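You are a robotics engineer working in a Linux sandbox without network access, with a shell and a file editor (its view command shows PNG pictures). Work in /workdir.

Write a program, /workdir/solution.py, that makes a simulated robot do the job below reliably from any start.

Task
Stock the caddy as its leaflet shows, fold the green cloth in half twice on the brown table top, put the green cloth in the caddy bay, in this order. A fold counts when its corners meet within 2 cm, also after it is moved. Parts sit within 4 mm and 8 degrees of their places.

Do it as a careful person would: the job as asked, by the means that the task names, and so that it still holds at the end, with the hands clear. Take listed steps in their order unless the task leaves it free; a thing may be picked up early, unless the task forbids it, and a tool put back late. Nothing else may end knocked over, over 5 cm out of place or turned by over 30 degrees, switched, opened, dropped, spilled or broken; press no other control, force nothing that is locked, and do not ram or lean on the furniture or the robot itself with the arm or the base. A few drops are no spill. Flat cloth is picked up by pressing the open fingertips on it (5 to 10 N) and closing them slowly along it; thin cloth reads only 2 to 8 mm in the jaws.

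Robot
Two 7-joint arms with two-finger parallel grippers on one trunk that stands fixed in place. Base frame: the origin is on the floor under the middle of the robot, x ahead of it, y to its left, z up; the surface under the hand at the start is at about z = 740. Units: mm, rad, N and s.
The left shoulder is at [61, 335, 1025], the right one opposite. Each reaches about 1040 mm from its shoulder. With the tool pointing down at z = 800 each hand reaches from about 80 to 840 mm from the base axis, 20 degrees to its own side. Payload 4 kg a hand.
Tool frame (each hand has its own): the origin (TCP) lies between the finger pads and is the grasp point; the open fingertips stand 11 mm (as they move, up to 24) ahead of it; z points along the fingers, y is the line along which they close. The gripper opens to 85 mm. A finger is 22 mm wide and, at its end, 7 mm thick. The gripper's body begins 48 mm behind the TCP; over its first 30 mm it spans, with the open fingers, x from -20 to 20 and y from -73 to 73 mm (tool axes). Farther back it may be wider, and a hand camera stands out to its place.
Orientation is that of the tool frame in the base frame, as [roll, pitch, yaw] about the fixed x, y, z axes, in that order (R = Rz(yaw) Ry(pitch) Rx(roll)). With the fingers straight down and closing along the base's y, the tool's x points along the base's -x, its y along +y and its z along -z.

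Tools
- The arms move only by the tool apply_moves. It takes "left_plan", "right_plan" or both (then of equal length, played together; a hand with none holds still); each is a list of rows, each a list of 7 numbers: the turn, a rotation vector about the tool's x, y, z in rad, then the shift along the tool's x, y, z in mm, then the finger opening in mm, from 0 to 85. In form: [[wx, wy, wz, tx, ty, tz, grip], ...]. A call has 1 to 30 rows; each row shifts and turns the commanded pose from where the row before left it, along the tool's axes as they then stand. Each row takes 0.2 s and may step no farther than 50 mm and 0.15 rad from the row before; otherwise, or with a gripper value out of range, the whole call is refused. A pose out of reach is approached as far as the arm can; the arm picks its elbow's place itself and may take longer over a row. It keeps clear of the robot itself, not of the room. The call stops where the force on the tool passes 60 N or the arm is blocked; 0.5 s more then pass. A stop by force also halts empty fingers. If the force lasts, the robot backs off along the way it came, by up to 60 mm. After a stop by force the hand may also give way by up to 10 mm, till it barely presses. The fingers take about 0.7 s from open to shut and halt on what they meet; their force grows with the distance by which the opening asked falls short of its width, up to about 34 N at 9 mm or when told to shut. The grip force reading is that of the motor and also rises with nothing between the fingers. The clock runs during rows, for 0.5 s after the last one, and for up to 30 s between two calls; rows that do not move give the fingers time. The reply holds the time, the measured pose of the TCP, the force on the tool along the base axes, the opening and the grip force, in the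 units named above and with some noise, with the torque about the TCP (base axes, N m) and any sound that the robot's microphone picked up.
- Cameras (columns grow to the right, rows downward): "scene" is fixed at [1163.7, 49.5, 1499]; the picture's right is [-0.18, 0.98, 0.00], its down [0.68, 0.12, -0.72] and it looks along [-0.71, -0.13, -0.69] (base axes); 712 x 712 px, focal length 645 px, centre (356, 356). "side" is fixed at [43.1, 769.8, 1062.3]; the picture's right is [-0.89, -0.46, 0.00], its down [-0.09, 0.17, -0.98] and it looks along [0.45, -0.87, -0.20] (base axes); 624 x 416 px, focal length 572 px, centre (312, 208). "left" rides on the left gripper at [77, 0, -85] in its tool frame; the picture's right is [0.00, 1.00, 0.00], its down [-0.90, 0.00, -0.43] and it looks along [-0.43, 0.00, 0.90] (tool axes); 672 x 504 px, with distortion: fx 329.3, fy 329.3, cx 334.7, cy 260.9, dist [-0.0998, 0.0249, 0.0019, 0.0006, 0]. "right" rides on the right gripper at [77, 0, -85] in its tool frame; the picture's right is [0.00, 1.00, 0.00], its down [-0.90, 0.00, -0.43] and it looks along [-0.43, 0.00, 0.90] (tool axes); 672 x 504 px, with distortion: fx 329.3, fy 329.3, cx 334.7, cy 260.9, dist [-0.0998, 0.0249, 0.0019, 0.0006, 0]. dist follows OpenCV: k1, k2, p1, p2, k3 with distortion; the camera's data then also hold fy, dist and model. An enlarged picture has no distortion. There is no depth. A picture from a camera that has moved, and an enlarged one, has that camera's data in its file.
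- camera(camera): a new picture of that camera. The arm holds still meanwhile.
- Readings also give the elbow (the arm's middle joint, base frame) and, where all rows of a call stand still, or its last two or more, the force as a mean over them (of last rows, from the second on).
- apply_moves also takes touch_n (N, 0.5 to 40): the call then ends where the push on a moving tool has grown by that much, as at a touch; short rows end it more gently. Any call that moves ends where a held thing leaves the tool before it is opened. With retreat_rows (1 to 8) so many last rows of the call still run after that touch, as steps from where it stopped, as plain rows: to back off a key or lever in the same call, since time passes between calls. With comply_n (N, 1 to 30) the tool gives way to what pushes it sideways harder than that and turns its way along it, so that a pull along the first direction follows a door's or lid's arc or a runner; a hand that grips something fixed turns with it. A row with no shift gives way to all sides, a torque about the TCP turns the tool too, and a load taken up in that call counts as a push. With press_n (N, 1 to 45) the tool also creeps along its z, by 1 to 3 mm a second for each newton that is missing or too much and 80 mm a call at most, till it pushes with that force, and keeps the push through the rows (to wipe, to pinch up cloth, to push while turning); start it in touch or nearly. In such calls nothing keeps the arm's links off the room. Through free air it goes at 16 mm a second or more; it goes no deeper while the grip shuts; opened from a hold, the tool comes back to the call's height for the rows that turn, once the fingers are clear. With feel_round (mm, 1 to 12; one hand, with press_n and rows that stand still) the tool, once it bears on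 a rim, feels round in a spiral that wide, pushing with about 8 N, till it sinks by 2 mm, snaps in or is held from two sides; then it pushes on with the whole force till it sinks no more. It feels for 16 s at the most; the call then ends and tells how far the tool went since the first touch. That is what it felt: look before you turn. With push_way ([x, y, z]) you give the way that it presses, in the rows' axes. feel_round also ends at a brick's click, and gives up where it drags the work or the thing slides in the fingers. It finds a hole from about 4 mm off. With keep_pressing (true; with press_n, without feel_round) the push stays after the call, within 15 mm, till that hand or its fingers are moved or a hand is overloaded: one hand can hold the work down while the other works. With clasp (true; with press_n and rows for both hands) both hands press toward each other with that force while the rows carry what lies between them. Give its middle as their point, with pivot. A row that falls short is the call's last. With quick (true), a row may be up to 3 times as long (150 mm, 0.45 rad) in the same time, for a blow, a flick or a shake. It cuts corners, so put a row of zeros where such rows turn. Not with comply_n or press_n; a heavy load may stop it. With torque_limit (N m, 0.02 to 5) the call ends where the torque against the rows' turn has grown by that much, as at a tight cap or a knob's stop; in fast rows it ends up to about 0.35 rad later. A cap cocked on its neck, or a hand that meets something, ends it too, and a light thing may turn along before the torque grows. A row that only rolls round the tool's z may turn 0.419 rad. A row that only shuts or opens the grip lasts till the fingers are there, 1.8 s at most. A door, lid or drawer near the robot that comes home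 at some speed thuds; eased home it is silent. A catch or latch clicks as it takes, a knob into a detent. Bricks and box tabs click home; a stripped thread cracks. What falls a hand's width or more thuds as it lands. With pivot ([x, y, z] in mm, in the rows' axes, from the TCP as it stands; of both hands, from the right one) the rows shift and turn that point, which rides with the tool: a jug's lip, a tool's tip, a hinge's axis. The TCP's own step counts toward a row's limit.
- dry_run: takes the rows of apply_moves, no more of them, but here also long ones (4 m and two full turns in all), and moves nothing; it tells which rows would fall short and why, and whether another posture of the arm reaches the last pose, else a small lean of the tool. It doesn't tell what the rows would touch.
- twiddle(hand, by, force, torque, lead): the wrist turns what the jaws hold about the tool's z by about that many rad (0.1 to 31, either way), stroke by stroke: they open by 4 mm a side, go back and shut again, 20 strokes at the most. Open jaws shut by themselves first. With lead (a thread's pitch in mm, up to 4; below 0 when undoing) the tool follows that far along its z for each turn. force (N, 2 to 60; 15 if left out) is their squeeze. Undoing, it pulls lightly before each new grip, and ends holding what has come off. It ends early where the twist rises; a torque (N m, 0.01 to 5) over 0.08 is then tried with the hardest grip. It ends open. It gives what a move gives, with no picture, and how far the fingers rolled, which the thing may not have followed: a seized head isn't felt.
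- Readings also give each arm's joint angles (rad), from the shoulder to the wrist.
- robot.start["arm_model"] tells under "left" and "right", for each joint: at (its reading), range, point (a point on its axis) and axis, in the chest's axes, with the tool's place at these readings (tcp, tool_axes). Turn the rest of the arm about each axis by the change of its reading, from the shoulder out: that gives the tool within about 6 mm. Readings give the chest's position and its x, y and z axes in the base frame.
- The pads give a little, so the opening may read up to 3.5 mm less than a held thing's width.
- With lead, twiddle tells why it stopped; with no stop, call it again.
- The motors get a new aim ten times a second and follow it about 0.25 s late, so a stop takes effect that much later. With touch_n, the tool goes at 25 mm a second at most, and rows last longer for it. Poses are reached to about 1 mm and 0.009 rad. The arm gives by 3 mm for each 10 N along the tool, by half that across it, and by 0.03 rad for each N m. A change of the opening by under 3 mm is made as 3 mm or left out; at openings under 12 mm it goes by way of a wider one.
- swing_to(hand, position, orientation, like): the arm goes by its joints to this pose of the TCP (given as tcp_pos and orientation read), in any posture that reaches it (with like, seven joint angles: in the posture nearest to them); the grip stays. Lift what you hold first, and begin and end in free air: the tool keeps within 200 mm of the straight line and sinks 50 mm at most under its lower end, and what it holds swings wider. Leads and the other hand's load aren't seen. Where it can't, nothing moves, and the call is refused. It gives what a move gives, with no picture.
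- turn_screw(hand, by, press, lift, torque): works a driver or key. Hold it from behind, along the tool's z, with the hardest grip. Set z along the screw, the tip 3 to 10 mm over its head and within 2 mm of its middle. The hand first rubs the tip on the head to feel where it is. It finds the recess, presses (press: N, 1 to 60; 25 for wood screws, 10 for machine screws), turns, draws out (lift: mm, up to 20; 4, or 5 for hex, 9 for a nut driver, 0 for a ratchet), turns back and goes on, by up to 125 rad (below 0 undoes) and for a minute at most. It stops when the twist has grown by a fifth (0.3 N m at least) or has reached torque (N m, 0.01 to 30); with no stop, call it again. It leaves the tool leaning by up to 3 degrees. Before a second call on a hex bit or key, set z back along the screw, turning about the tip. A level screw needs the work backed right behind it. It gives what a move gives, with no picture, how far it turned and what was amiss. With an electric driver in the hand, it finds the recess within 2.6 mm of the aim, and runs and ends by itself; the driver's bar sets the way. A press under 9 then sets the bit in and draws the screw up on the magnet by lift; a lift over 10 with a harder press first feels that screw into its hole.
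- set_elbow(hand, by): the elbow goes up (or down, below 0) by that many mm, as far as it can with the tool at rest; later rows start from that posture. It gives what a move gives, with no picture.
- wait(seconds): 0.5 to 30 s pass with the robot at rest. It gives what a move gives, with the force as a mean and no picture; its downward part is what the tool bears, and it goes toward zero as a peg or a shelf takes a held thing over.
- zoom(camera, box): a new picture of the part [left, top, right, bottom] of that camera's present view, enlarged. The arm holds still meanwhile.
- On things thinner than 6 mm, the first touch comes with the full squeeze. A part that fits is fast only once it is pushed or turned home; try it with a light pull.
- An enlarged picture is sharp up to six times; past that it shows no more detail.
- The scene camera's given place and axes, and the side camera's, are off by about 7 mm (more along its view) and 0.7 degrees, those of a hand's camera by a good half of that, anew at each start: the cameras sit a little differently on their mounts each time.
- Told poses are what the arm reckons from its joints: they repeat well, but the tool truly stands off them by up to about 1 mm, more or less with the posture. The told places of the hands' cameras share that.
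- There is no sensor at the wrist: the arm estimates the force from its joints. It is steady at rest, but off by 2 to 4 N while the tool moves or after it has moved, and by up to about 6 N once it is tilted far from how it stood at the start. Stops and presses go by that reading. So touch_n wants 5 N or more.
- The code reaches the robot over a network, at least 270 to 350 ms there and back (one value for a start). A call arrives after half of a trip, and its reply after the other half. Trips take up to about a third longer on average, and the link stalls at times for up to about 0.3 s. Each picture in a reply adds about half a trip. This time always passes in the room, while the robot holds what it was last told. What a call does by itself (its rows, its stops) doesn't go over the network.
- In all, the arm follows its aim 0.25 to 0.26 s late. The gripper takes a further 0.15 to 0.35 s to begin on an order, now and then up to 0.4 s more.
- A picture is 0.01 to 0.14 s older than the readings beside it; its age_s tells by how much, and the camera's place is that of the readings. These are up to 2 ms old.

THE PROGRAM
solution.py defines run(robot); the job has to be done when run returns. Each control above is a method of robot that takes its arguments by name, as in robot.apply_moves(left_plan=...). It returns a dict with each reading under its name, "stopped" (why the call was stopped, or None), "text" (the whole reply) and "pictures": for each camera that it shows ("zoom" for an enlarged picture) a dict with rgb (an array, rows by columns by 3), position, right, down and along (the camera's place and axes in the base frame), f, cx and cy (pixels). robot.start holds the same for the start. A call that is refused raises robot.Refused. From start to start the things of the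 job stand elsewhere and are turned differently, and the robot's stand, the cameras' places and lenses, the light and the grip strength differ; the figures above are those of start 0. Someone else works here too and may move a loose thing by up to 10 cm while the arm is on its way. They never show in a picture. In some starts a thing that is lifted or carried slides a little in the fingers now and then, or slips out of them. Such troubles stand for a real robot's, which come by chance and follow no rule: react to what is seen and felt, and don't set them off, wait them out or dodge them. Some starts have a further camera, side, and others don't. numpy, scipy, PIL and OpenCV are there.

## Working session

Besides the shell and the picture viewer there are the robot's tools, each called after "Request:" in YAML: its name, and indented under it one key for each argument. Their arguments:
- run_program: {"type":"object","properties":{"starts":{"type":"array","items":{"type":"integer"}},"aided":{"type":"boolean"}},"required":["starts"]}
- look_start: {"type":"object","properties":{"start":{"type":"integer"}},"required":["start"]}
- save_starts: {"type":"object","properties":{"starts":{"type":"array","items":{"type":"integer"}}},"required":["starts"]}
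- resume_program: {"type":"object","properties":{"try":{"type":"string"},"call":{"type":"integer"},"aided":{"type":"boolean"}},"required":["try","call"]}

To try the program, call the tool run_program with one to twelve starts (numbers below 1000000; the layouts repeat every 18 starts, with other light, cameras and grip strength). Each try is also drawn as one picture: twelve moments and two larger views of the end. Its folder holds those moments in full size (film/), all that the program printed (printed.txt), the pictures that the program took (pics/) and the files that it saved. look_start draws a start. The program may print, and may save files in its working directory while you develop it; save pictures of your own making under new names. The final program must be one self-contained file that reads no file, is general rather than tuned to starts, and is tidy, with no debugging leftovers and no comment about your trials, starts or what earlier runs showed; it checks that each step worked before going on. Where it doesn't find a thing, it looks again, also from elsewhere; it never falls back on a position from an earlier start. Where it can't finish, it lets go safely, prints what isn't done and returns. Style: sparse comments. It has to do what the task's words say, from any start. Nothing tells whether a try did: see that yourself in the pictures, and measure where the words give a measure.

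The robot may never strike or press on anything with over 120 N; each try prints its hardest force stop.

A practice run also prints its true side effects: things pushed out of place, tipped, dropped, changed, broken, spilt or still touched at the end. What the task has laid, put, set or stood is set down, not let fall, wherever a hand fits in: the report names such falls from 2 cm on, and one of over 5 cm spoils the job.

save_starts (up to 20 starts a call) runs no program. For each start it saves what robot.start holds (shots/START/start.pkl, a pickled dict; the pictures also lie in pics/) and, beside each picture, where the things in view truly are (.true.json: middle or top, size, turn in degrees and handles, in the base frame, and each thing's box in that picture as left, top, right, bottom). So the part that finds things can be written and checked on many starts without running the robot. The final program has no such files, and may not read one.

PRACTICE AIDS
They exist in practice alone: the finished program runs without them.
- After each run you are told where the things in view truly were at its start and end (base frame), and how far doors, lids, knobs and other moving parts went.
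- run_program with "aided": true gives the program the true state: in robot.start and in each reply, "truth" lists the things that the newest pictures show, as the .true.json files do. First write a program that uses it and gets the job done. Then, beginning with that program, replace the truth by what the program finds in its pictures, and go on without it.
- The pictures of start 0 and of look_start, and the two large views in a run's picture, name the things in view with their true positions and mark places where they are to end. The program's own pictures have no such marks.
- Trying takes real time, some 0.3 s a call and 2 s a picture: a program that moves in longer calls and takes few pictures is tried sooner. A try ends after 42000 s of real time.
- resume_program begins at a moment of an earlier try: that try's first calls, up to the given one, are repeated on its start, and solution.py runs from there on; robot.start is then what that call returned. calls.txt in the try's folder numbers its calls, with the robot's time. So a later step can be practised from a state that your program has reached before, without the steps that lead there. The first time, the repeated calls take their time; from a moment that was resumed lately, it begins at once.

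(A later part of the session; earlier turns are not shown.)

Request:
run_program:
  starts: [90,92,94,96,98,100,101,106,93,95,104,99]
  aided: true

```text
start 90: the program ran to its end; ended at 321 s after 168 calls; force stops 0; side effects: none; picture: runs/016_start90/film.png
truly, at the start (base frame, mm): blue caddy middle [570.0, -308.0, 773.0], turned -90.0 degrees; filler tub middle [717.0, -26.0, 761.0], turned 116.0 degrees; roller sleeve middle [703.0, -115.0, 778.0], turned -26.0 degrees; stain bottle middle [401.0, -156.0, 773.0], turned 150.0 degrees; green cloth middle [547.0, 122.0, 741.0], its own corners [[386.0, -67.0, 741.0], [691.0, -67.0, 741.0], [699.0, 298.0, 741.0], [394.0, 298.0, 741.0]], 100% lying open; brown table top top [680.0, 225.0, 740.0], turned -90.0 degrees; caddy bay top [605.0, -308.0, 746.0], turned -90.0 degrees; white mailer right inner wall middle [490.0, 387.0, 741.0], turned to 0.0 degrees (shut 90.0, open 0.0); white mailer right wall top middle [490.0, 419.0, 741.0], turned to 0.0 degrees (shut 90.0, open 0.0); white mailer right outer wall middle [490.0, 452.0, 741.0], turned to -0.0 degrees (shut 90.0, open 0.0); white mailer right back ear middle [574.0, 460.0, 741.0], turned to 0.0 degrees (shut 90.0, open 0.0); white mailer right front ear middle [405.0, 460.0, 741.0], turned to -0.0 degrees (shut 90.0, open 0.0); white mailer right lid wing middle [661.0, 472.0, 741.0], turned to 0.0 degrees (shut 90.0, open 0.0); leaflet middle [870.0, -93.0, 873.0], turned -91.0 degrees
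truly, at the end (base frame, mm): blue caddy middle [571.0, -314.0, 773.0], turned -91.0 degrees; filler tub middle [445.0, -252.0, 767.0], turned 39.0 degrees; roller sleeve middle [443.0, -318.0, 800.0], turned -102.0 degrees; stain bottle middle [443.0, -374.0, 779.0], turned -166.0 degrees; green cloth middle [607.0, -324.0, 752.0], its own corners [[716.0, -274.0, 751.0], [687.0, -238.0, 751.0], [675.0, -238.0, 748.0], [674.0, -247.0, 747.0]], 28% lying open; brown table top top [680.0, 225.0, 740.0], turned -90.0 degrees; caddy bay top [606.0, -314.0, 746.0], turned -91.0 degrees; white mailer right front ear middle [405.0, 460.0, 741.0], turned to -0.0 degrees (shut 90.0, open 0.0); white mailer front wall middle [404.0, 570.0, 741.0], turned to 0.0 degrees (shut 90.0, open 0.0); white mailer right outer wall middle [490.0, 452.0, 741.0], turned to -0.0 degrees (shut 90.0, open 0.0); white mailer right wall top middle [490.0, 419.0, 741.0], turned to 0.0 degrees (shut 90.0, open 0.0); white mailer middle [490.0, 570.0, 741.0], turned -90.0 degrees; white mailer right inner wall middle [490.0, 387.0, 741.0], turned to 0.0 degrees (shut 90.0, open 0.0); white mailer right back ear middle [574.0, 460.0, 741.0], turned to 0.0 degrees (shut 90.0, open 0.0); white mailer left front ear middle [405.0, 680.0, 741.0], turned to -0.0 degrees (shut 90.0, open 0.0); white mailer back wall middle [576.0, 570.0, 741.0], turned to -0.0 degrees (shut 90.0, open 0.0)
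truly, parts that move: white mailer right inner wall turns from 90 (shut) to 0 (open) degrees: 0 at the start, 0 to 0 on the way, 0 at the end; white mailer right wall top turns from 90 (shut) to 0 (open) degrees: 0 at the start, 0 to 0 on the way, 0 at the end; white mailer right outer wall turns from 90 (shut) to 0 (open) degrees: -0 at the start, -0 to -0 on the way, -0 at the end; white mailer right back ear turns from 90 (shut) to 0 (open) degrees: 0 at the start, 0 to 0 on the way, 0 at the end; white mailer right front ear turns from 90 (shut) to 0 (open) degrees: -0 at the start, -0 to -0 on the way, -0 at the end; white mailer right lid wing turns from 90 (shut) to 0 (open) degrees: 0 at the start, 0 to 0 on the way, 0 at the end; white mailer front wall turns from 90 (shut) to 0 (open) degrees: 0 at the start, 0 to 0 on the way, 0 at the end; white mailer left front ear turns from 90 (shut) to 0 (open) degrees: -0 at the start, -0 to -0 on the way, -0 at the end

start 92: the program ran to its end; ended at 507 s after 260 calls; force stops 0; side effects: none; picture: runs/016_start92/film.png
truly, at the start (base frame, mm): blue caddy middle [559.0, -338.0, 773.0], turned 87.0 degrees; filler tub middle [486.0, -115.0, 761.0], turned -24.0 degrees; roller sleeve middle [725.0, -141.0, 778.0], turned 81.0 degrees; stain bottle middle [561.0, -146.0, 773.0], turned -150.0 degrees; green cloth middle [531.0, 128.0, 741.0], its own corners [[332.0, -22.0, 741.0], [630.0, -87.0, 741.0], [716.0, 267.0, 741.0], [418.0, 332.0, 741.0]], 100% lying open; brown table top top [680.0, 225.0, 740.0], turned -90.0 degrees; caddy bay top [524.0, -336.0, 746.0], turned 87.0 degrees; white mailer right inner wall middle [490.0, 387.0, 741.0], turned to 0.0 degrees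 (shut 90.0, open 0.0)
truly, at the end (base frame, mm): blue caddy middle [557.0, -342.0, 773.0], turned 88.0 degrees; filler tub middle [682.0, -407.0, 767.0], turned 92.0 degrees; roller sleeve middle [685.0, -341.0, 800.0], turned -29.0 degrees; stain bottle middle [687.0, -285.0, 779.0], turned -77.0 degrees; green cloth middle [508.0, -346.0, 752.0], its own corners [[593.0, -285.0, 764.0], [555.0, -258.0, 765.0], [568.0, -250.0, 756.0], [564.0, -249.0, 749.0]], 29% lying open; brown table top top [680.0, 225.0, 740.0], turned -90.0 degrees; caddy bay top [522.0, -341.0, 746.0], turned 88.0 degrees; white mailer right front ear middle [405.0, 460.0, 741.0], turned to -0.0 degrees (shut 90.0, open 0.0); white mailer front wall middle [404.0, 570.0, 741.0], turned to 0.0 degrees (shut 90.0, open 0.0); white mailer right outer wall middle [490.0, 452.0, 741.0], turned to -0.0 degrees (shut 90.0, open 0.0); white mailer right wall top middle [490.0, 419.0, 741.0], turned to 0.0 degrees (shut 90.0, open 0.0); white mailer middle [490.0, 570.0, 741.0], turned -90.0 degrees; white mailer right inner wall middle [490.0, 387.0, 741.0], turned to 0.0 degrees (shut 90.0, open 0.0); white mailer right back ear middle [574.0, 460.0, 741.0], turned to 0.0 degrees (shut 90.0, open 0.0); white mailer left front ear middle [405.0, 680.0, 741.0], turned to -0.0 degrees (shut 90.0, open 0.0); white mailer back wall middle [576.0, 570.0, 741.0], turned to -0.0 degrees (shut 90.0, open 0.0)
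truly, parts that move: white mailer right inner wall turns from 90 (shut) to 0 (open) degrees: 0 at the start, 0 to 0 on the way, 0 at the end; white mailer right front ear turns from 90 (shut) to 0 (open) degrees: -0 at the start, -0 to -0 on the way, -0 at the end; white mailer front wall turns from 90 (shut) to 0 (open) degrees: 0 at the start, 0 to 0 on the way, 0 at the end; white mailer right outer wall turns from 90 (shut) to 0 (open) degrees: -0 at the start, -0 to -0 on the way, -0 at the end; white mailer right wall top turns from 90 (shut) to 0 (open) degrees: 0 at the start, 0 to 0 on the way, 0 at the end; white mailer right back ear turns from 90 (shut) to 0 (open) degrees: 0 at the start, 0 to 0 on the way, 0 at the end; white mailer left front ear turns from 90 (shut) to 0 (open) degrees: -0 at the start, -0 to -0 on the way, -0 at the end; white mailer back wall turns from 90 (shut) to 0 (open) degrees: -0 at the start, -0 to -0 on the way, -0 at the end

start 94: the program ran to its end; ended at 413 s after 240 calls; force stops 0; side effects: pc stain is still touched; wiping cloth is still touched; picture: runs/016_start94/film.png
truly, at the start (base frame, mm): blue caddy middle [513.0, -364.0, 773.0], turned -91.0 degrees; filler tub middle [706.0, -125.0, 761.0], turned 80.0 degrees; roller sleeve middle [653.0, -205.0, 778.0], turned -27.0 degrees; stain bottle middle [496.0, -170.0, 773.0], turned 81.0 degrees; green cloth middle [586.0, 98.0, 741.0], its own corners [[415.0, -83.0, 741.0], [719.0, -98.0, 741.0], [746.0, 266.0, 741.0], [441.0, 281.0, 741.0]], 100% lying open; brown table top top [680.0, 175.0, 740.0], turned -90.0 degrees; caddy bay top [548.0, -364.0, 746.0], turned -91.0 degrees
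truly, at the end (base frame, mm): blue caddy middle [512.0, -368.0, 773.0], turned -92.0 degrees; filler tub middle [387.0, -304.0, 767.0], turned -108.0 degrees; roller sleeve middle [385.0, -369.0, 800.0], turned -165.0 degrees; stain bottle middle [524.0, -254.0, 754.0], turned 88.0 degrees; green cloth middle [531.0, -42.0, 744.0], its own corners [[583.0, -235.0, 741.0], [587.0, -198.0, 744.0], [610.0, 131.0, 744.0], [607.0, 128.0, 742.0]], 51% lying open; brown table top top [680.0, 175.0, 740.0], turned -90.0 degrees; caddy bay top [547.0, -369.0, 746.0], turned -92.0 degrees; leaflet middle [877.0, -108.0, 873.0], turned -96.0 degrees
truly, parts that move: white mailer front wall turns from 90 (shut) to 0 (open) degrees: 0 at the start, 0 to 0 on the way, 0 at the end; white mailer right front ear turns from 90 (shut) to 0 (open) degrees: -0 at the start, -0 to -0 on the way, -0 at the end; white mailer right outer wall turns from 90 (shut) to 0 (open) degrees: -0 at the start, -0 to -0 on the way, -0 at the end; white mailer left front ear turns from 90 (shut) to 0 (open) degrees: -0 at the start, -0 to -0 on the way, -0 at the end; white mailer right wall top turns from 90 (shut) to 0 (open) degrees: 0 at the start, 0 to 0 on the way, 0 at the end; white mailer right inner wall turns from 90 (shut) to 0 (open) degrees: 0 at the start, 0 to 0 on the way, 0 at the end; white mailer left outer wall turns from 90 (shut) to 0 (open) degrees: -0 at the start, -0 to -0 on the way, -0 at the end; white mailer back wall turns from 90 (shut) to 0 (open) degrees: -0 at the start, -0 to -0 on the way, -0 at the end

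start 96: the program ran to its end; ended at 483 s after 283 calls; force stops 0; side effects: none; picture: runs/016_start96/film.png
truly, at the start (base frame, mm): blue caddy middle [521.0, -358.0, 773.0], turned -84.0 degrees; filler tub middle [379.0, -185.0, 761.0], turned -3.0 degrees; roller sleeve middle [668.0, -192.0, 778.0], turned 33.0 degrees; stain bottle middle [540.0, -196.0, 773.0], turned -97.0 degrees; green cloth middle [526.0, 93.0, 741.0], its own corners [[371.0, -101.0, 741.0], [676.0, -91.0, 741.0], [672.0, 274.0, 741.0], [367.0, 264.0, 741.0]], 100% lying open; brown table top top [680.0, 175.0, 740.0], turned -90.0 degrees; caddy bay top [556.0, -354.0, 746.0], turned -84.0 degrees; white mailer right inner wall middle [490.0, 337.0, 741.0], turned to 0.0 degrees (shut 90.0, open 0.0); white mailer right wall top middle [490.0, 369.0, 741.0], turned to 0.0 degrees (shut 90.0, open 0.0); white mailer right outer wall middle [490.0, 402.0, 741.0], turned to -0.0 degrees (shut 90.0, open 0.0); leaflet middle [855.0, -109.0, 873.0], turned -98.0 degrees
truly, at the end (base frame, mm): blue caddy middle [521.0, -358.0, 773.0], turned -83.0 degrees; filler tub middle [387.0, -312.0, 767.0], turned 136.0 degrees; roller sleeve middle [479.0, -303.0, 763.0], turned -90.0 degrees; stain bottle middle [402.0, -435.0, 779.0], turned -61.0 degrees; green cloth middle [506.0, -36.0, 743.0], its own corners [[586.0, -172.0, 748.0], [593.0, -206.0, 741.0], [564.0, 148.0, 743.0], [564.0, 140.0, 742.0]], 53% lying open; brown table top top [680.0, 175.0, 740.0], turned -90.0 degrees; caddy bay top [556.0, -354.0, 746.0], turned -83.0 degrees; leaflet middle [855.0, -109.0, 873.0], turned -98.0 degrees
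truly, parts that move: white mailer right inner wall turns from 90 (shut) to 0 (open) degrees: 0 at the start, 0 to 0 on the way, 0 at the end; white mailer right wall top turns from 90 (shut) to 0 (open) degrees: 0 at the start, 0 to 0 on the way, 0 at the end; white mailer right outer wall turns from 90 (shut) to 0 (open) degrees: -0 at the start, -0 to -0 on the way, -0 at the end; white mailer front wall turns from 90 (shut) to 0 (open) degrees: 0 at the start, 0 to 0 on the way, 0 at the end; white mailer right front ear turns from 90 (shut) to 0 (open) degrees: -0 at the start, -0 to -0 on the way, -0 at the end; white mailer back wall turns from 90 (shut) to 0 (open) degrees: -0 at the start, -0 to -0 on the way, -0 at the end; white mailer right back ear turns from 90 (shut) to 0 (open) degrees: 0 at the start, 0 to 0 on the way, 0 at the end; white mailer lid turns from 90 (shut) to 0 (open) degrees: -0 at the start, -0 to -0 on the way, -0 at the end

start 98: the program ran to its end; ended at 326 s after 177 calls; force stops 0; side effects: wiping cloth is still touched; picture: runs/016_start98/film.png
truly, at the start (base frame, mm): blue caddy middle [557.0, -333.0, 773.0], turned -90.0 degrees; filler tub middle [455.0, -171.0, 761.0], turned -71.0 degrees; roller sleeve middle [569.0, -161.0, 778.0], turned -18.0 degrees; stain bottle middle [690.0, -114.0, 773.0], turned -45.0 degrees; green cloth middle [534.0, 130.0, 741.0], its own corners [[397.0, -77.0, 741.0], [700.0, -40.0, 741.0], [663.0, 323.0, 741.0], [361.0, 286.0, 741.0]], 100% lying open; brown table top top [680.0, 225.0, 740.0], turned -90.0 degrees; caddy bay top [592.0, -333.0, 746.0], turned -90.0 degrees; white mailer right inner wall middle [490.0, 387.0, 741.0], turned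 to 0.0 degrees (shut 90.0, open 0.0); white mailer right wall top middle [490.0, 419.0, 741.0], turned to 0.0 degrees (shut 90.0, open 0.0)
truly, at the end (base frame, mm): blue caddy middle [556.0, -333.0, 773.0], turned -90.0 degrees; filler tub middle [429.0, -274.0, 767.0], turned -139.0 degrees; roller sleeve middle [428.0, -339.0, 800.0], turned -37.0 degrees; stain bottle middle [428.0, -396.0, 779.0], turned -90.0 degrees; green cloth middle [568.0, -11.0, 743.0], its own corners [[638.0, -187.0, 741.0], [619.0, -191.0, 742.0], [650.0, 159.0, 744.0], [643.0, 159.0, 741.0]], 52% lying open; brown table top top [680.0, 225.0, 740.0], turned -90.0 degrees; caddy bay top [591.0, -334.0, 746.0], turned -90.0 degrees; leaflet middle [844.0, -114.0, 873.0], turned -90.0 degrees
truly, parts that move: white mailer right inner wall turns from 90 (shut) to 0 (open) degrees: 0 at the start, 0 to 0 on the way, 0 at the end; white mailer right wall top turns from 90 (shut) to 0 (open) degrees: 0 at the start, 0 to 0 on the way, 0 at the end; white mailer right front ear turns from 90 (shut) to 0 (open) degrees: -0 at the start, -0 to -0 on the way, -0 at the end; white mailer front wall turns from 90 (shut) to 0 (open) degrees: 0 at the start, 0 to 0 on the way, 0 at the end; white mailer right outer wall turns from 90 (shut) to 0 (open) degrees: -0 at the start, -0 to -0 on the way, -0 at the end; white mailer right back ear turns from 90 (shut) to 0 (open) degrees: 0 at the start, 0 to 0 on the way, 0 at the end; white mailer left front ear turns from 90 (shut) to 0 (open) degrees: -0 at the start, -0 to -0 on the way, -0 at the end; white mailer back wall turns from 90 (shut) to 0 (open) degrees: -0 at the start, -0 to -0 on the way, -0 at the end

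start 100: the program ran to its end; ended at 395 s after 201 calls; force stops 0; side effects: none; picture: runs/016_start100/film.png
truly, at the start (base frame, mm): blue caddy middle [553.0, -318.0, 773.0], turned -89.0 degrees; filler tub middle [372.0, -129.0, 761.0], turned 5.0 degrees; roller sleeve middle [582.0, -113.0, 778.0], turned -75.0 degrees; stain bottle middle [433.0, -138.0, 773.0], turned -106.0 degrees; green cloth middle [544.0, 156.0, 741.0], its own corners [[371.0, -24.0, 741.0], [676.0, -41.0, 741.0], [705.0, 323.0, 741.0], [400.0, 340.0, 741.0]], 100% lying open; brown table top top [680.0, 225.0, 740.0], turned -90.0 degrees; caddy bay top [588.0, -318.0, 746.0], turned -89.0 degrees
truly, at the end (base frame, mm): blue caddy middle [553.0, -318.0, 773.0], turned -89.0 degrees; filler tub middle [423.0, -261.0, 767.0], turned -40.0 degrees; roller sleeve middle [426.0, -328.0, 800.0], turned -79.0 degrees; stain bottle middle [425.0, -259.0, 821.0], turned -78.0 degrees; green cloth middle [564.0, 8.0, 743.0], its own corners [[633.0, -183.0, 741.0], [642.0, -111.0, 749.0], [636.0, 183.0, 744.0], [634.0, 178.0, 742.0]], 52% lying open; brown table top top [680.0, 225.0, 740.0], turned -90.0 degrees; caddy bay top [588.0, -318.0, 746.0], turned -89.0 degrees; leaflet middle [894.0, -111.0, 873.0], turned -86.0 degrees
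truly, parts that move: white mailer right front ear turns from 90 (shut) to 0 (open) degrees: -0 at the start, -0 to -0 on the way, -0 at the end; white mailer front wall turns from 90 (shut) to 0 (open) degrees: 0 at the start, 0 to 0 on the way, 0 at the end; white mailer right outer wall turns from 90 (shut) to 0 (open) degrees: -0 at the start, -0 to -0 on the way, -0 at the end; white mailer right wall top turns from 90 (shut) to 0 (open) degrees: 0 at the start, 0 to 0 on the way, 0 at the end; white mailer right inner wall turns from 90 (shut) to 0 (open) degrees: 0 at the start, 0 to 0 on the way, 0 at the end; white mailer right back ear turns from 90 (shut) to 0 (open) degrees: 0 at the start, 0 to 0 on the way, 0 at the end; white mailer back wall turns from 90 (shut) to 0 (open) degrees: -0 at the start, -0 to -0 on the way, -0 at the end; white mailer right lid wing turns from 90 (shut) to 0 (open) degrees: 0 at the start, 0 to 0 on the way, 0 at the end

start 101: the program ran to its end; ended at 260 s after 137 calls; force stops 0; side effects: none; picture: runs/016_start101/film.png
truly, at the start (base frame, mm): blue caddy middle [550.0, -361.0, 773.0], turned -89.0 degrees; filler tub middle [467.0, -205.0, 761.0], turned -88.0 degrees; roller sleeve middle [606.0, -198.0, 778.0], turned -101.0 degrees; stain bottle middle [400.0, -214.0, 773.0], turned 140.0 degrees; green cloth middle [550.0, 95.0, 741.0], its own corners [[424.0, -119.0, 741.0], [724.0, -66.0, 741.0], [670.0, 294.0, 741.0], [369.0, 242.0, 741.0]], 100% lying open; brown table top top [680.0, 175.0, 740.0], turned -90.0 degrees; caddy bay top [585.0, -360.0, 746.0], turned -89.0 degrees; white mailer right inner wall middle [490.0, 337.0, 741.0], turned to 0.0 degrees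 (shut 90.0, open 0.0)
truly, at the end (base frame, mm): blue caddy middle [550.0, -361.0, 773.0], turned -89.0 degrees; filler tub middle [420.0, -305.0, 767.0], turned -126.0 degrees; roller sleeve middle [422.0, -371.0, 800.0], turned -114.0 degrees; stain bottle middle [424.0, -427.0, 779.0], turned 172.0 degrees; green cloth middle [538.0, -10.0, 742.0], its own corners [[616.0, -195.0, 741.0], [598.0, -163.0, 743.0], [606.0, 169.0, 744.0], [604.0, 165.0, 742.0]], 52% lying open; brown table top top [680.0, 175.0, 740.0], turned -90.0 degrees; caddy bay top [585.0, -360.0, 746.0], turned -89.0 degrees; leaflet middle [874.0, -163.0, 873.0], turned -93.0 degrees
truly, parts that move: white mailer right inner wall turns from 90 (shut) to 0 (open) degrees: 0 at the start, 0 to 0 on the way, 0 at the end; white mailer front wall turns from 90 (shut) to 0 (open) degrees: 0 at the start, 0 to 0 on the way, 0 at the end; white mailer right front ear turns from 90 (shut) to 0 (open) degrees: -0 at the start, -0 to -0 on the way, -0 at the end; white mailer right outer wall turns from 90 (shut) to 0 (open) degrees: -0 at the start, -0 to -0 on the way, -0 at the end; white mailer left front ear turns from 90 (shut) to 0 (open) degrees: -0 at the start, -0 to -0 on the way, -0 at the end; white mailer right wall top turns from 90 (shut) to 0 (open) degrees: 0 at the start, 0 to 0 on the way, 0 at the end; white mailer left outer wall turns from 90 (shut) to 0 (open) degrees: -0 at the start, -0 to -0 on the way, -0 at the end; white mailer back wall turns from 90 (shut) to 0 (open) degrees: -0 at the start, -0 to -0 on the way, -0 at the end

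start 106: the program ran to its end; ended at 592 s after 331 calls; force stops 0; side effects: none; picture: runs/016_start106/film.png
truly, at the start (base frame, mm): blue caddy middle [568.0, -299.0, 773.0], turned -94.0 degrees; filler tub middle [510.0, -130.0, 761.0], turned 78.0 degrees; roller sleeve middle [750.0, -70.0, 778.0], turned -169.0 degrees; stain bottle middle [730.0, -134.0, 773.0], turned -177.0 degrees; green cloth middle [586.0, 166.0, 741.0], its own corners [[452.0, -43.0, 741.0], [754.0, -2.0, 741.0], [713.0, 361.0, 741.0], [411.0, 318.0, 741.0]], 100% lying open; brown table top top [730.0, 225.0, 740.0], turned -90.0 degrees; caddy bay top [603.0, -301.0, 746.0], turned -94.0 degrees
truly, at the end (base frame, mm): blue caddy middle [568.0, -302.0, 773.0], turned -94.0 degrees; filler tub middle [445.0, -235.0, 767.0], turned 21.0 degrees; roller sleeve middle [441.0, -299.0, 800.0], turned -112.0 degrees; stain bottle middle [546.0, -248.0, 761.0], turned 62.0 degrees; green cloth middle [597.0, -318.0, 756.0], its own corners [[689.0, -244.0, 749.0], [658.0, -224.0, 752.0], [654.0, -225.0, 748.0], [653.0, -232.0, 747.0]], 27% lying open; brown table top top [730.0, 225.0, 740.0], turned -90.0 degrees; caddy bay top [603.0, -305.0, 746.0], turned -94.0 degrees; white mailer right front ear middle [455.0, 460.0, 741.0], turned to -0.0 degrees (shut 90.0, open 0.0); white mailer front wall middle [454.0, 570.0, 741.0], turned to 0.0 degrees (shut 90.0, open 0.0); white mailer right outer wall middle [540.0, 452.0, 741.0], turned to -0.0 degrees (shut 90.0, open 0.0); white mailer right wall top middle [540.0, 419.0, 741.0], turned to 0.0 degrees (shut 90.0, open 0.0); white mailer middle [540.0, 570.0, 741.0], turned -90.0 degrees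; white mailer right inner wall middle [540.0, 387.0, 741.0], turned to 0.0 degrees (shut 90.0, open 0.0); white mailer left front ear middle [455.0, 680.0, 741.0], turned to -0.0 degrees (shut 90.0, open 0.0); leaflet middle [916.0, -174.0, 873.0], turned -86.0 degrees; white mailer right back ear middle [625.0, 460.0, 741.0], turned to 0.0 degrees (shut 90.0, open 0.0)
truly, parts that move: white mailer right front ear turns from 90 (shut) to 0 (open) degrees: -0 at the start, -0 to -0 on the way, -0 at the end; white mailer front wall turns from 90 (shut) to 0 (open) degrees: 0 at the start, 0 to 0 on the way, 0 at the end; white mailer right outer wall turns from 90 (shut) to 0 (open) degrees: -0 at the start, -0 to -0 on the way, -0 at the end; white mailer right wall top turns from 90 (shut) to 0 (open) degrees: 0 at the start, 0 to 0 on the way, 0 at the end; white mailer right inner wall turns from 90 (shut) to 0 (open) degrees: 0 at the start, 0 to 0 on the way, 0 at the end; white mailer left front ear turns from 90 (shut) to 0 (open) degrees: -0 at the start, -0 to -0 on the way, -0 at the end; white mailer right back ear turns from 90 (shut) to 0 (open) degrees: 0 at the start, 0 to 0 on the way, 0 at the end; white mailer back wall turns from 90 (shut) to 0 (open) degrees: -0 at the start, -0 to -0 on the way, -0 at the end

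start 93: the program ran to its end; ended at 359 s after 181 calls; force stops 0; side effects: none; picture: runs/016_start93/film.png
truly, at the start (base frame, mm): blue caddy middle [586.0, -272.0, 773.0], turned 98.0 degrees; filler tub middle [480.0, -79.0, 761.0], turned -69.0 degrees; roller sleeve middle [788.0, -63.0, 778.0], turned -115.0 degrees; stain bottle middle [580.0, -102.0, 773.0], turned 115.0 degrees; green cloth middle [553.0, 152.0, 741.0], its own corners [[400.0, -44.0, 741.0], [705.0, -30.0, 741.0], [697.0, 334.0, 741.0], [393.0, 321.0, 741.0]], 100% lying open; brown table top top [730.0, 275.0, 740.0], turned -90.0 degrees; caddy bay top [551.0, -276.0, 746.0], turned 98.0 degrees; white mailer right inner wall middle [540.0, 437.0, 741.0], turned to 0.0 degrees (shut 90.0, open 0.0); white mailer right wall top middle [540.0, 469.0, 741.0], turned to 0.0 degrees (shut 90.0, open 0.0); white mailer right outer wall middle [540.0, 502.0, 741.0], turned to -0.0 degrees (shut 90.0, open 0.0); white mailer right front ear middle [455.0, 510.0, 741.0], turned to -0.0 degrees (shut 90.0, open 0.0); white mailer right back ear middle [624.0, 510.0, 741.0], turned to 0.0 degrees (shut 90.0, open 0.0)
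truly, at the end (base frame, mm): blue caddy middle [576.0, -263.0, 773.0], turned 93.0 degrees; filler tub middle [707.0, -316.0, 767.0], turned 107.0 degrees; roller sleeve middle [703.0, -250.0, 800.0], turned -163.0 degrees; stain bottle middle [700.0, -193.0, 779.0], turned -36.0 degrees; green cloth middle [502.0, 17.0, 743.0], its own corners [[596.0, -153.0, 743.0], [554.0, -140.0, 750.0], [558.0, 199.0, 744.0], [555.0, 196.0, 742.0]], 52% lying open; brown table top top [730.0, 275.0, 740.0], turned -90.0 degrees; caddy bay top [541.0, -265.0, 746.0], turned 93.0 degrees; white mailer right front ear middle [455.0, 510.0, 741.0], turned to -0.0 degrees (shut 90.0, open 0.0); white mailer front wall middle [454.0, 620.0, 741.0], turned to 0.0 degrees (shut 90.0, open 0.0); white mailer right wall top middle [540.0, 469.0, 741.0], turned to 0.0 degrees (shut 90.0, open 0.0); white mailer right outer wall middle [540.0, 502.0, 741.0], turned to -0.0 degrees (shut 90.0, open 0.0); white mailer right inner wall middle [540.0, 437.0, 741.0], turned to 0.0 degrees (shut 90.0, open 0.0); white mailer middle [540.0, 620.0, 741.0], turned -90.0 degrees; white mailer right back ear middle [624.0, 510.0, 741.0], turned to 0.0 degrees (shut 90.0, open 0.0)
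truly, parts that move: white mailer right inner wall turns from 90 (shut) to 0 (open) degrees: 0 at the start, 0 to 0 on the way, 0 at the end; white mailer right wall top turns from 90 (shut) to 0 (open) degrees: 0 at the start, 0 to 0 on the way, 0 at the end; white mailer right outer wall turns from 90 (shut) to 0 (open) degrees: -0 at the start, -0 to -0 on the way, -0 at the end; white mailer right front ear turns from 90 (shut) to 0 (open) degrees: -0 at the start, -0 to -0 on the way, -0 at the end; white mailer right back ear turns from 90 (shut) to 0 (open) degrees: 0 at the start, 0 to 0 on the way, 0 at the end; white mailer front wall turns from 90 (shut) to 0 (open) degrees: 0 at the start, 0 to 0 on the way, 0 at the end; white mailer left front ear turns from 90 (shut) to 0 (open) degrees: -0 at the start, -0 to -0 on the way, -0 at the end; white mailer back wall turns from 90 (shut) to 0 (open) degrees: -0 at the start, -0 to -0 on the way, -0 at the end

start 95: the program ran to its end; ended at 472 s after 253 calls; force stops 0; side effects: none; picture: runs/016_start95/film.png
truly, at the start (base frame, mm): blue caddy middle [610.0, -221.0, 773.0], turned -94.0 degrees; filler tub middle [632.0, -48.0, 761.0], turned -83.0 degrees; roller sleeve middle [514.0, -35.0, 778.0], turned -174.0 degrees; stain bottle middle [711.0, -20.0, 773.0], turned -94.0 degrees; green cloth middle [572.0, 241.0, 741.0], its own corners [[412.0, 51.0, 741.0], [717.0, 53.0, 741.0], [723.0, 418.0, 741.0], [418.0, 415.0, 741.0]], 100% lying open; brown table top top [730.0, 325.0, 740.0], turned -90.0 degrees; caddy bay top [645.0, -223.0, 746.0], turned -94.0 degrees; white mailer right inner wall middle [540.0, 487.0, 741.0], turned to 0.0 degrees (shut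 90.0, open 0.0); leaflet middle [905.0, 70.0, 873.0], turned -91.0 degrees
truly, at the end (base frame, mm): blue caddy middle [610.0, -229.0, 773.0], turned -94.0 degrees; filler tub middle [487.0, -159.0, 767.0], turned -171.0 degrees; roller sleeve middle [483.0, -226.0, 800.0], turned -26.0 degrees; stain bottle middle [478.0, -282.0, 779.0], turned -34.0 degrees; green cloth middle [638.0, -243.0, 752.0], its own corners [[719.0, -153.0, 752.0], [718.0, -155.0, 748.0], [717.0, -170.0, 747.0], [718.0, -190.0, 747.0]], 26% lying open; brown table top top [730.0, 325.0, 740.0], turned -90.0 degrees; caddy bay top [645.0, -231.0, 746.0], turned -94.0 degrees; white mailer right front ear middle [455.0, 560.0, 741.0], turned to -0.0 degrees (shut 90.0, open 0.0); white mailer right inner wall middle [540.0, 487.0, 741.0], turned to 0.0 degrees (shut 90.0, open 0.0); white mailer right wall top middle [540.0, 519.0, 741.0], turned to 0.0 degrees (shut 90.0, open 0.0); white mailer right outer wall middle [540.0, 552.0, 741.0], turned to -0.0 degrees (shut 90.0, open 0.0); white mailer front wall middle [454.0, 670.0, 741.0], turned to 0.0 degrees (shut 90.0, open 0.0); white mailer middle [540.0, 670.0, 741.0], turned -90.0 degrees; white mailer right back ear middle [624.0, 560.0, 741.0], turned to 0.0 degrees (shut 90.0, open 0.0); white mailer left front ear middle [455.0, 780.0, 741.0], turned to -0.0 degrees (shut 90.0, open 0.0); white mailer back wall middle [626.0, 670.0, 741.0], turned to -0.0 degrees (shut 90.0, open 0.0)
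truly, parts that move: white mailer right inner wall turns from 90 (shut) to 0 (open) degrees: 0 at the start, 0 to 0 on the way, 0 at the end; white mailer right front ear turns from 90 (shut) to 0 (open) degrees: -0 at the start, -0 to -0 on the way, -0 at the end; white mailer right wall top turns from 90 (shut) to 0 (open) degrees: 0 at the start, 0 to 0 on the way, 0 at the end; white mailer right outer wall turns from 90 (shut) to 0 (open) degrees: -0 at the start, -0 to -0 on the way, -0 at the end; white mailer front wall turns from 90 (shut) to 0 (open) degrees: 0 at the start, 0 to 0 on the way, 0 at the end; white mailer right back ear turns from 90 (shut) to 0 (open) degrees: 0 at the start, 0 to 0 on the way, 0 at the end; white mailer left front ear turns from 90 (shut) to 0 (open) degrees: -0 at the start, -0 to -0 on the way, -0 at the end; white mailer back wall turns from 90 (shut) to 0 (open) degrees: -0 at the start, -0 to -0 on the way, -0 at the end

start 104: the program ran to its end; ended at 324 s after 167 calls; force stops 0; side effects: none; picture: runs/016_start104/film.png
truly, at the start (base frame, mm): blue caddy middle [668.0, -265.0, 773.0], turned -90.0 degrees; filler tub middle [498.0, -110.0, 761.0], turned -163.0 degrees; roller sleeve middle [829.0, -106.0, 778.0], turned -6.0 degrees; stain bottle middle [622.0, -122.0, 773.0], turned 12.0 degrees; green cloth middle [609.0, 202.0, 741.0], its own corners [[465.0, 0.0, 741.0], [769.0, 27.0, 741.0], [745.0, 391.0, 741.0], [441.0, 364.0, 741.0]], 100% lying open; brown table top top [780.0, 275.0, 740.0], turned -90.0 degrees; caddy bay top [703.0, -266.0, 746.0], turned -90.0 degrees; white mailer right inner wall middle [590.0, 437.0, 741.0], turned to 0.0 degrees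 (shut 90.0, open 0.0); white mailer right wall top middle [590.0, 469.0, 741.0], turned to 0.0 degrees (shut 90.0, open 0.0); white mailer right outer wall middle [590.0, 502.0, 741.0], turned to -0.0 degrees (shut 90.0, open 0.0)
truly, at the end (base frame, mm): blue caddy middle [669.0, -272.0, 773.0], turned -90.0 degrees; filler tub middle [542.0, -210.0, 767.0], turned 113.0 degrees; roller sleeve middle [541.0, -277.0, 800.0], turned -1.0 degrees; stain bottle middle [541.0, -332.0, 779.0], turned 4.0 degrees; green cloth middle [690.0, -273.0, 752.0], its own corners [[791.0, -219.0, 757.0], [736.0, -179.0, 773.0], [734.0, -178.0, 772.0], [733.0, -179.0, 764.0]], 30% lying open; brown table top top [780.0, 275.0, 740.0], turned -90.0 degrees; caddy bay top [704.0, -272.0, 746.0], turned -90.0 degrees; white mailer right front ear middle [505.0, 510.0, 741.0], turned to -0.0 degrees (shut 90.0, open 0.0); white mailer front wall middle [504.0, 620.0, 741.0], turned to 0.0 degrees (shut 90.0, open 0.0); leaflet middle [983.0, -131.0, 873.0], turned -85.0 degrees; white mailer right wall top middle [590.0, 469.0, 741.0], turned to 0.0 degrees (shut 90.0, open 0.0); white mailer right outer wall middle [590.0, 502.0, 741.0], turned to -0.0 degrees (shut 90.0, open 0.0); white mailer right inner wall middle [590.0, 437.0, 741.0], turned to 0.0 degrees (shut 90.0, open 0.0); white mailer middle [590.0, 620.0, 741.0], turned -90.0 degrees; white mailer left front ear middle [505.0, 730.0, 741.0], turned to -0.0 degrees (shut 90.0, open 0.0); white mailer right back ear middle [674.0, 510.0, 741.0], turned to 0.0 degrees (shut 90.0, open 0.0)
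truly, parts that move: white mailer right inner wall turns from 90 (shut) to 0 (open) degrees: 0 at the start, 0 to 0 on the way, 0 at the end; white mailer right wall top turns from 90 (shut) to 0 (open) degrees: 0 at the start, 0 to 0 on the way, 0 at the end; white mailer right outer wall turns from 90 (shut) to 0 (open) degrees: -0 at the start, -0 to -0 on the way, -0 at the end; white mailer right front ear turns from 90 (shut) to 0 (open) degrees: -0 at the start, -0 to -0 on the way, -0 at the end; white mailer front wall turns from 90 (shut) to 0 (open) degrees: 0 at the start, 0 to 0 on the way, 0 at the end; white mailer left front ear turns from 90 (shut) to 0 (open) degrees: -0 at the start, -0 to -0 on the way, -0 at the end; white mailer right back ear turns from 90 (shut) to 0 (open) degrees: 0 at the start, 0 to 0 on the way, 0 at the end; white mailer back wall turns from 90 (shut) to 0 (open) degrees: -0 at the start, -0 to -0 on the way, -0 at the end

start 99: the program ran to its end; ended at 290 s after 154 calls; force stops 0; side effects: pc stain on the floor; picture: runs/016_start99/film.png
truly, at the start (base frame, mm): blue caddy middle [604.0, -321.0, 773.0], turned -92.0 degrees; filler tub middle [782.0, -122.0, 761.0], turned 38.0 degrees; roller sleeve middle [479.0, -118.0, 778.0], turned 3.0 degrees; stain bottle middle [594.0, -118.0, 773.0], turned 131.0 degrees; green cloth middle [594.0, 123.0, 741.0], its own corners [[485.0, -100.0, 741.0], [780.0, -24.0, 741.0], [697.0, 331.0, 741.0], [402.0, 255.0, 741.0]], 100% lying open; brown table top top [730.0, 225.0, 740.0], turned -90.0 degrees; caddy bay top [639.0, -322.0, 746.0], turned -92.0 degrees; white mailer right inner wall middle [540.0, 387.0, 741.0], turned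 to 0.0 degrees (shut 90.0, open 0.0); white mailer right wall top middle [540.0, 419.0, 741.0], turned to 0.0 degrees (shut 90.0, open 0.0)
truly, at the end (base frame, mm): blue caddy middle [604.0, -321.0, 773.0], turned -92.0 degrees; filler tub middle [477.0, -257.0, 767.0], turned 81.0 degrees; roller sleeve middle [476.0, -323.0, 800.0], turned -30.0 degrees; green cloth middle [584.0, 16.0, 743.0], its own corners [[648.0, -174.0, 741.0], [630.0, -167.0, 745.0], [665.0, 189.0, 744.0], [662.0, 186.0, 742.0]], 51% lying open; brown table top top [730.0, 225.0, 740.0], turned -90.0 degrees; caddy bay top [639.0, -322.0, 746.0], turned -92.0 degrees; leaflet middle [939.0, -76.0, 873.0], turned -87.0 degrees
truly, parts that move: white mailer right inner wall turns from 90 (shut) to 0 (open) degrees: 0 at the start, 0 to 0 on the way, 0 at the end; white mailer right wall top turns from 90 (shut) to 0 (open) degrees: 0 at the start, 0 to 0 on the way, 0 at the end; white mailer right front ear turns from 90 (shut) to 0 (open) degrees: -0 at the start, -0 to -0 on the way, -0 at the end; white mailer front wall turns from 90 (shut) to 0 (open) degrees: 0 at the start, 0 to 0 on the way, 0 at the end; white mailer right outer wall turns from 90 (shut) to 0 (open) degrees: -0 at the start, -0 to -0 on the way, -0 at the end; white mailer left front ear turns from 90 (shut) to 0 (open) degrees: -0 at the start, -0 to -0 on the way, -0 at the end; white mailer right back ear turns from 90 (shut) to 0 (open) degrees: 0 at the start, 0 to 0 on the way, 0 at the end; white mailer back wall turns from 90 (shut) to 0 (open) degrees: -0 at the start, -0 to -0 on the way, -0 at the end
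```

```bash
cd /workdir; ls; ls src dev; wc -l src/*.py dev/*.py; cat dev/lg.py; cat dev/x4.py
```

```text
__pycache__
dev
pics
runs
shots
solution.py
src
start0
dev:
a.png
b.png
build.sh
data.py
e1.py
e2.py
e3.py
e4.py
e5.py
e6.py
e7.py
geo.py
kin.py
left.png
lg.py
lib0.py
libx.py
mont.py
pm.py
pm2.py
right.png
scene0.png
scene1.png
shim.py
t1.py
t10.py
t11.py
t12.py
t13.py
t14.py
t15.py
t16.py
t17.py
t18.py
t19.py
t2.py
t20.py
t21.py
t22.py
t23.py
t24.py
t25.py
t26.py
t3.py
t4.py
t5.py
t6.py
t7.py
t8.py
t9.py
tab.py
x1.py
x2.py
x3.py
x4.py

src:
a_head.py
b_view.py
c_caddy.py
d_parts.py
d_sheet.py
e_arm.py
f_stock.py
g_fold.py
    59 src/a_head.py
   132 src/b_view.py
   102 src/c_caddy.py
   154 src/d_parts.py
   109 src/d_sheet.py
   186 src/e_arm.py
   332 src/f_stock.py
   173 src/g_fold.py
    23 dev/data.py
    22 dev/e1.py
    42 dev/e2.py
    13 dev/e3.py
    68 dev/e4.py
    85 dev/e5.py
    68 dev/e6.py
    42 dev/e7.py
    11 dev/geo.py
    19 dev/kin.py
    15 dev/lg.py
   139 dev/lib0.py
    66 dev/libx.py
    16 dev/mont.py
    13 dev/pm.py
    17 dev/pm2.py
    31 dev/shim.py
    46 dev/t1.py
    19 dev/t10.py
    16 dev/t11.py
    20 dev/t12.py
    17 dev/t13.py
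    12 dev/t14.py
    14 dev/t15.py
    15 dev/t16.py
    34 dev/t17.py
    12 dev/t18.py
     7 dev/t19.py
    17 dev/t2.py
    17 dev/t20.py
    22 dev/t21.py
    29 dev/t22.py
     8 dev/t23.py
     9 dev/t24.py
    12 dev/t25.py
    14 dev/t26.py
    19 dev/t3.py
    22 dev/t4.py
    47 dev/t5.py
     7 dev/t6.py
    37 dev/t7.py
    12 dev/t8.py
    13 dev/t9.py
    12 dev/tab.py
    92 dev/x1.py
    62 dev/x2.py
    49 dev/x3.py
    61 dev/x4.py
  2710 total
import sys,glob,re,ast,numpy as np
# compact log view: corner 0 absolute, the others relative to it when close; max gap
tags=sys.argv[2].split(',') if len(sys.argv)>2 else None
for r in sorted(glob.glob(f'runs/{sys.argv[1]}*'),key=lambda s:int(s.split('start')[1])):
    if len(sys.argv)>3 and r.split('start')[1] not in sys.argv[3].split(','): continue
    L=open(r+'/log.txt').read().splitlines()
    print('==',r.split('start')[1],*[l[4:] for l in L if l.startswith('VAR')],'w:',*[l.split(' w ')[1].split()[0] for l in L if l.startswith('pinch ')])
    for l in L:
        m=re.match(r'(\w+) (\[\[.*\]\]) \[(.*?)\] (\S+) (\S+)',l)
        if m and (not tags or m[1] in tags):
            C=np.array(ast.literal_eval(m[2])); G=list(map(int,m[3].split()))
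            if m[1]=='fold1': print('  fold1',*(C[1]-C[0])[:2],'/',*(C[2]-C[3])[:2]); continue
            z=C[:,2].min(); C[:,2]-=z; C[:,:2]-=np.median(C[:,:2],0).astype(int)
            print('  ',m[1],' '.join(','.join(map(str,c if c[2]>6 else c[:2])) for c in C),'|',max(G),max(round(np.linalg.norm((a-b)[:2])) for a in C for b in C))
        elif l.startswith('ERR'): print('  ',l[:70])
# pinch tests: inset, opening, lean, drop, force
P = dict(e28=(28, 40, .07, 0, 22), f28=(28, 40, .07, 0, 15), g28=(28, 40, .03, 0, 22), h28=(28, 40, 0, 3.5, 20), i22=(22, 34, .08, 0, 22),
         top=(46, 38, 0, 0, 20), e36=(36, 48, .06, 0, 20), e42=(42, 54, .05, 0, 15))
TESTS = ['e28', 'f28', 'g28', 'h28', 'i22', 'top']
LAYS = [0, 2, 4, 6, 8, 10, 11, 16, 3, 5, 14, 9]
DROP = dict(at=None)
_play = Rig.play
def play(self, plans, **options):
    import inspect
    if DROP['at'] is not None and 'carry' in [f.function for f in inspect.stack()[:5]]:
        rows = plans[self.right]; k = min(len(rows) - 1, int(DROP['at'] * len(rows))); DROP['at'] = None
        plans = {self.right: rows[:k] + [[*r[:6], min(85, r[6] + 30)] for r in rows[k:]]}; note('DROP at row', k, 'of', len(rows))
    return _play(self, plans, **options)
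Rig.play = play

def trial(job, place, name):
    arm = job.rig.left
    middle, flap, across = job.take_end(place, *P[name]); arm.look()
    W = lambda s, z, tilt: dict(tip=at(middle + s * flap * across, 743 + z), lean=tilt * across)
    arm.go(W(-0.9, 27, -0.05), W(-0.55, 82, 0), step=20); gaps(job.rig, 'T' + name); arm.look()
    arm.go(W(-0.9, 27, -0.05), W(-1.02, 6, -0.05), step=20)
    arm.go(dict(grip=20))
    arm.go(dict(by=-45 * across + 3 * Z), dict(by=60 * Z), step=15); gaps(job.rig, 'back')

def smooth(job, arm, corner, tag, floor, heights):
    n, u = job.away, job.left; yaw = job.turn + 1.5 * np.pi
    W = lambda a, b, z: dict(tip=at(corner - a * n - b * u, floor + z))
    for z in heights:
        arm.go(dict(z=max(830, arm.position[2])), dict(W(45, 100, 50), yaw=yaw, lean=LEVEL, grip=42), W(45, 100, z + 5), step=30)
        arm.go(W(45, 95, z), W(45, 16, z), W(45, 14, 45), step=12); gaps(job.rig, tag + str(z))

def run(robot):
    rig = Rig(robot); L, R = rig.left, rig.right
    k = layout(rig); n = LAYS.index(k); drops = {(n + j) % 3: (.35, .5, .62, .74)[(n // 3 + j) % 4] for j in (0, 1)[:1 + n % 2]}
    st = (*((18, 36, .08), (20, 40, .3))[n % 2], (0, -12, -25)[n % 3], n // 6 if n % 2 else 1 - n // 6)
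    tests = [TESTS[(n + j) % 6] for j in range(3)]; final = ('e36', 'e42')[n // 2 % 2]
    note('VAR', k, drops, final, st)
    try:
        place = spot_cloth(rig.start_views())
        L.swing(L.home)
        job = Stocking(rig); job.survey()
        for i, p in enumerate(job.parts):
            DROP['at'] = drops.get(i)
            try: job.stock(p)
            except Failed as e:
                import traceback; note('ERR', repr(e), traceback.format_exc()); rig.fixed_views()
        note('stocked t', rig.reading['time_s'], 'wall', round(time.time() - T0))
        R.park()
        job = Folding(rig, job.caddy)
        place = job.first_fold(*job.survey(place))
        for name in tests: trial(job, place, name)
        place = job.second_fold(place, *P[final])
        corner = place + 76 * job.away + 91 * job.left
        smooth(job, L, corner, 'S', 740, (13,))
        L.go(dict(grip=85))
        sheet, C = job.measure(L, place, 300); note('pile', sheet.area, C[:, :2].ravel(), corner)
        L.park()
        job.stow(sheet, *st)
        R.go(dict(grip=85)); sheet, C = job.measure(R, job.caddy.bay, 300); note('inbay', sheet.area, job.caddy.own(C)[:, :2].ravel())
    except Exception as e:
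        import traceback; note('ERR', repr(e), traceback.format_exc()); rig.fixed_views()
```

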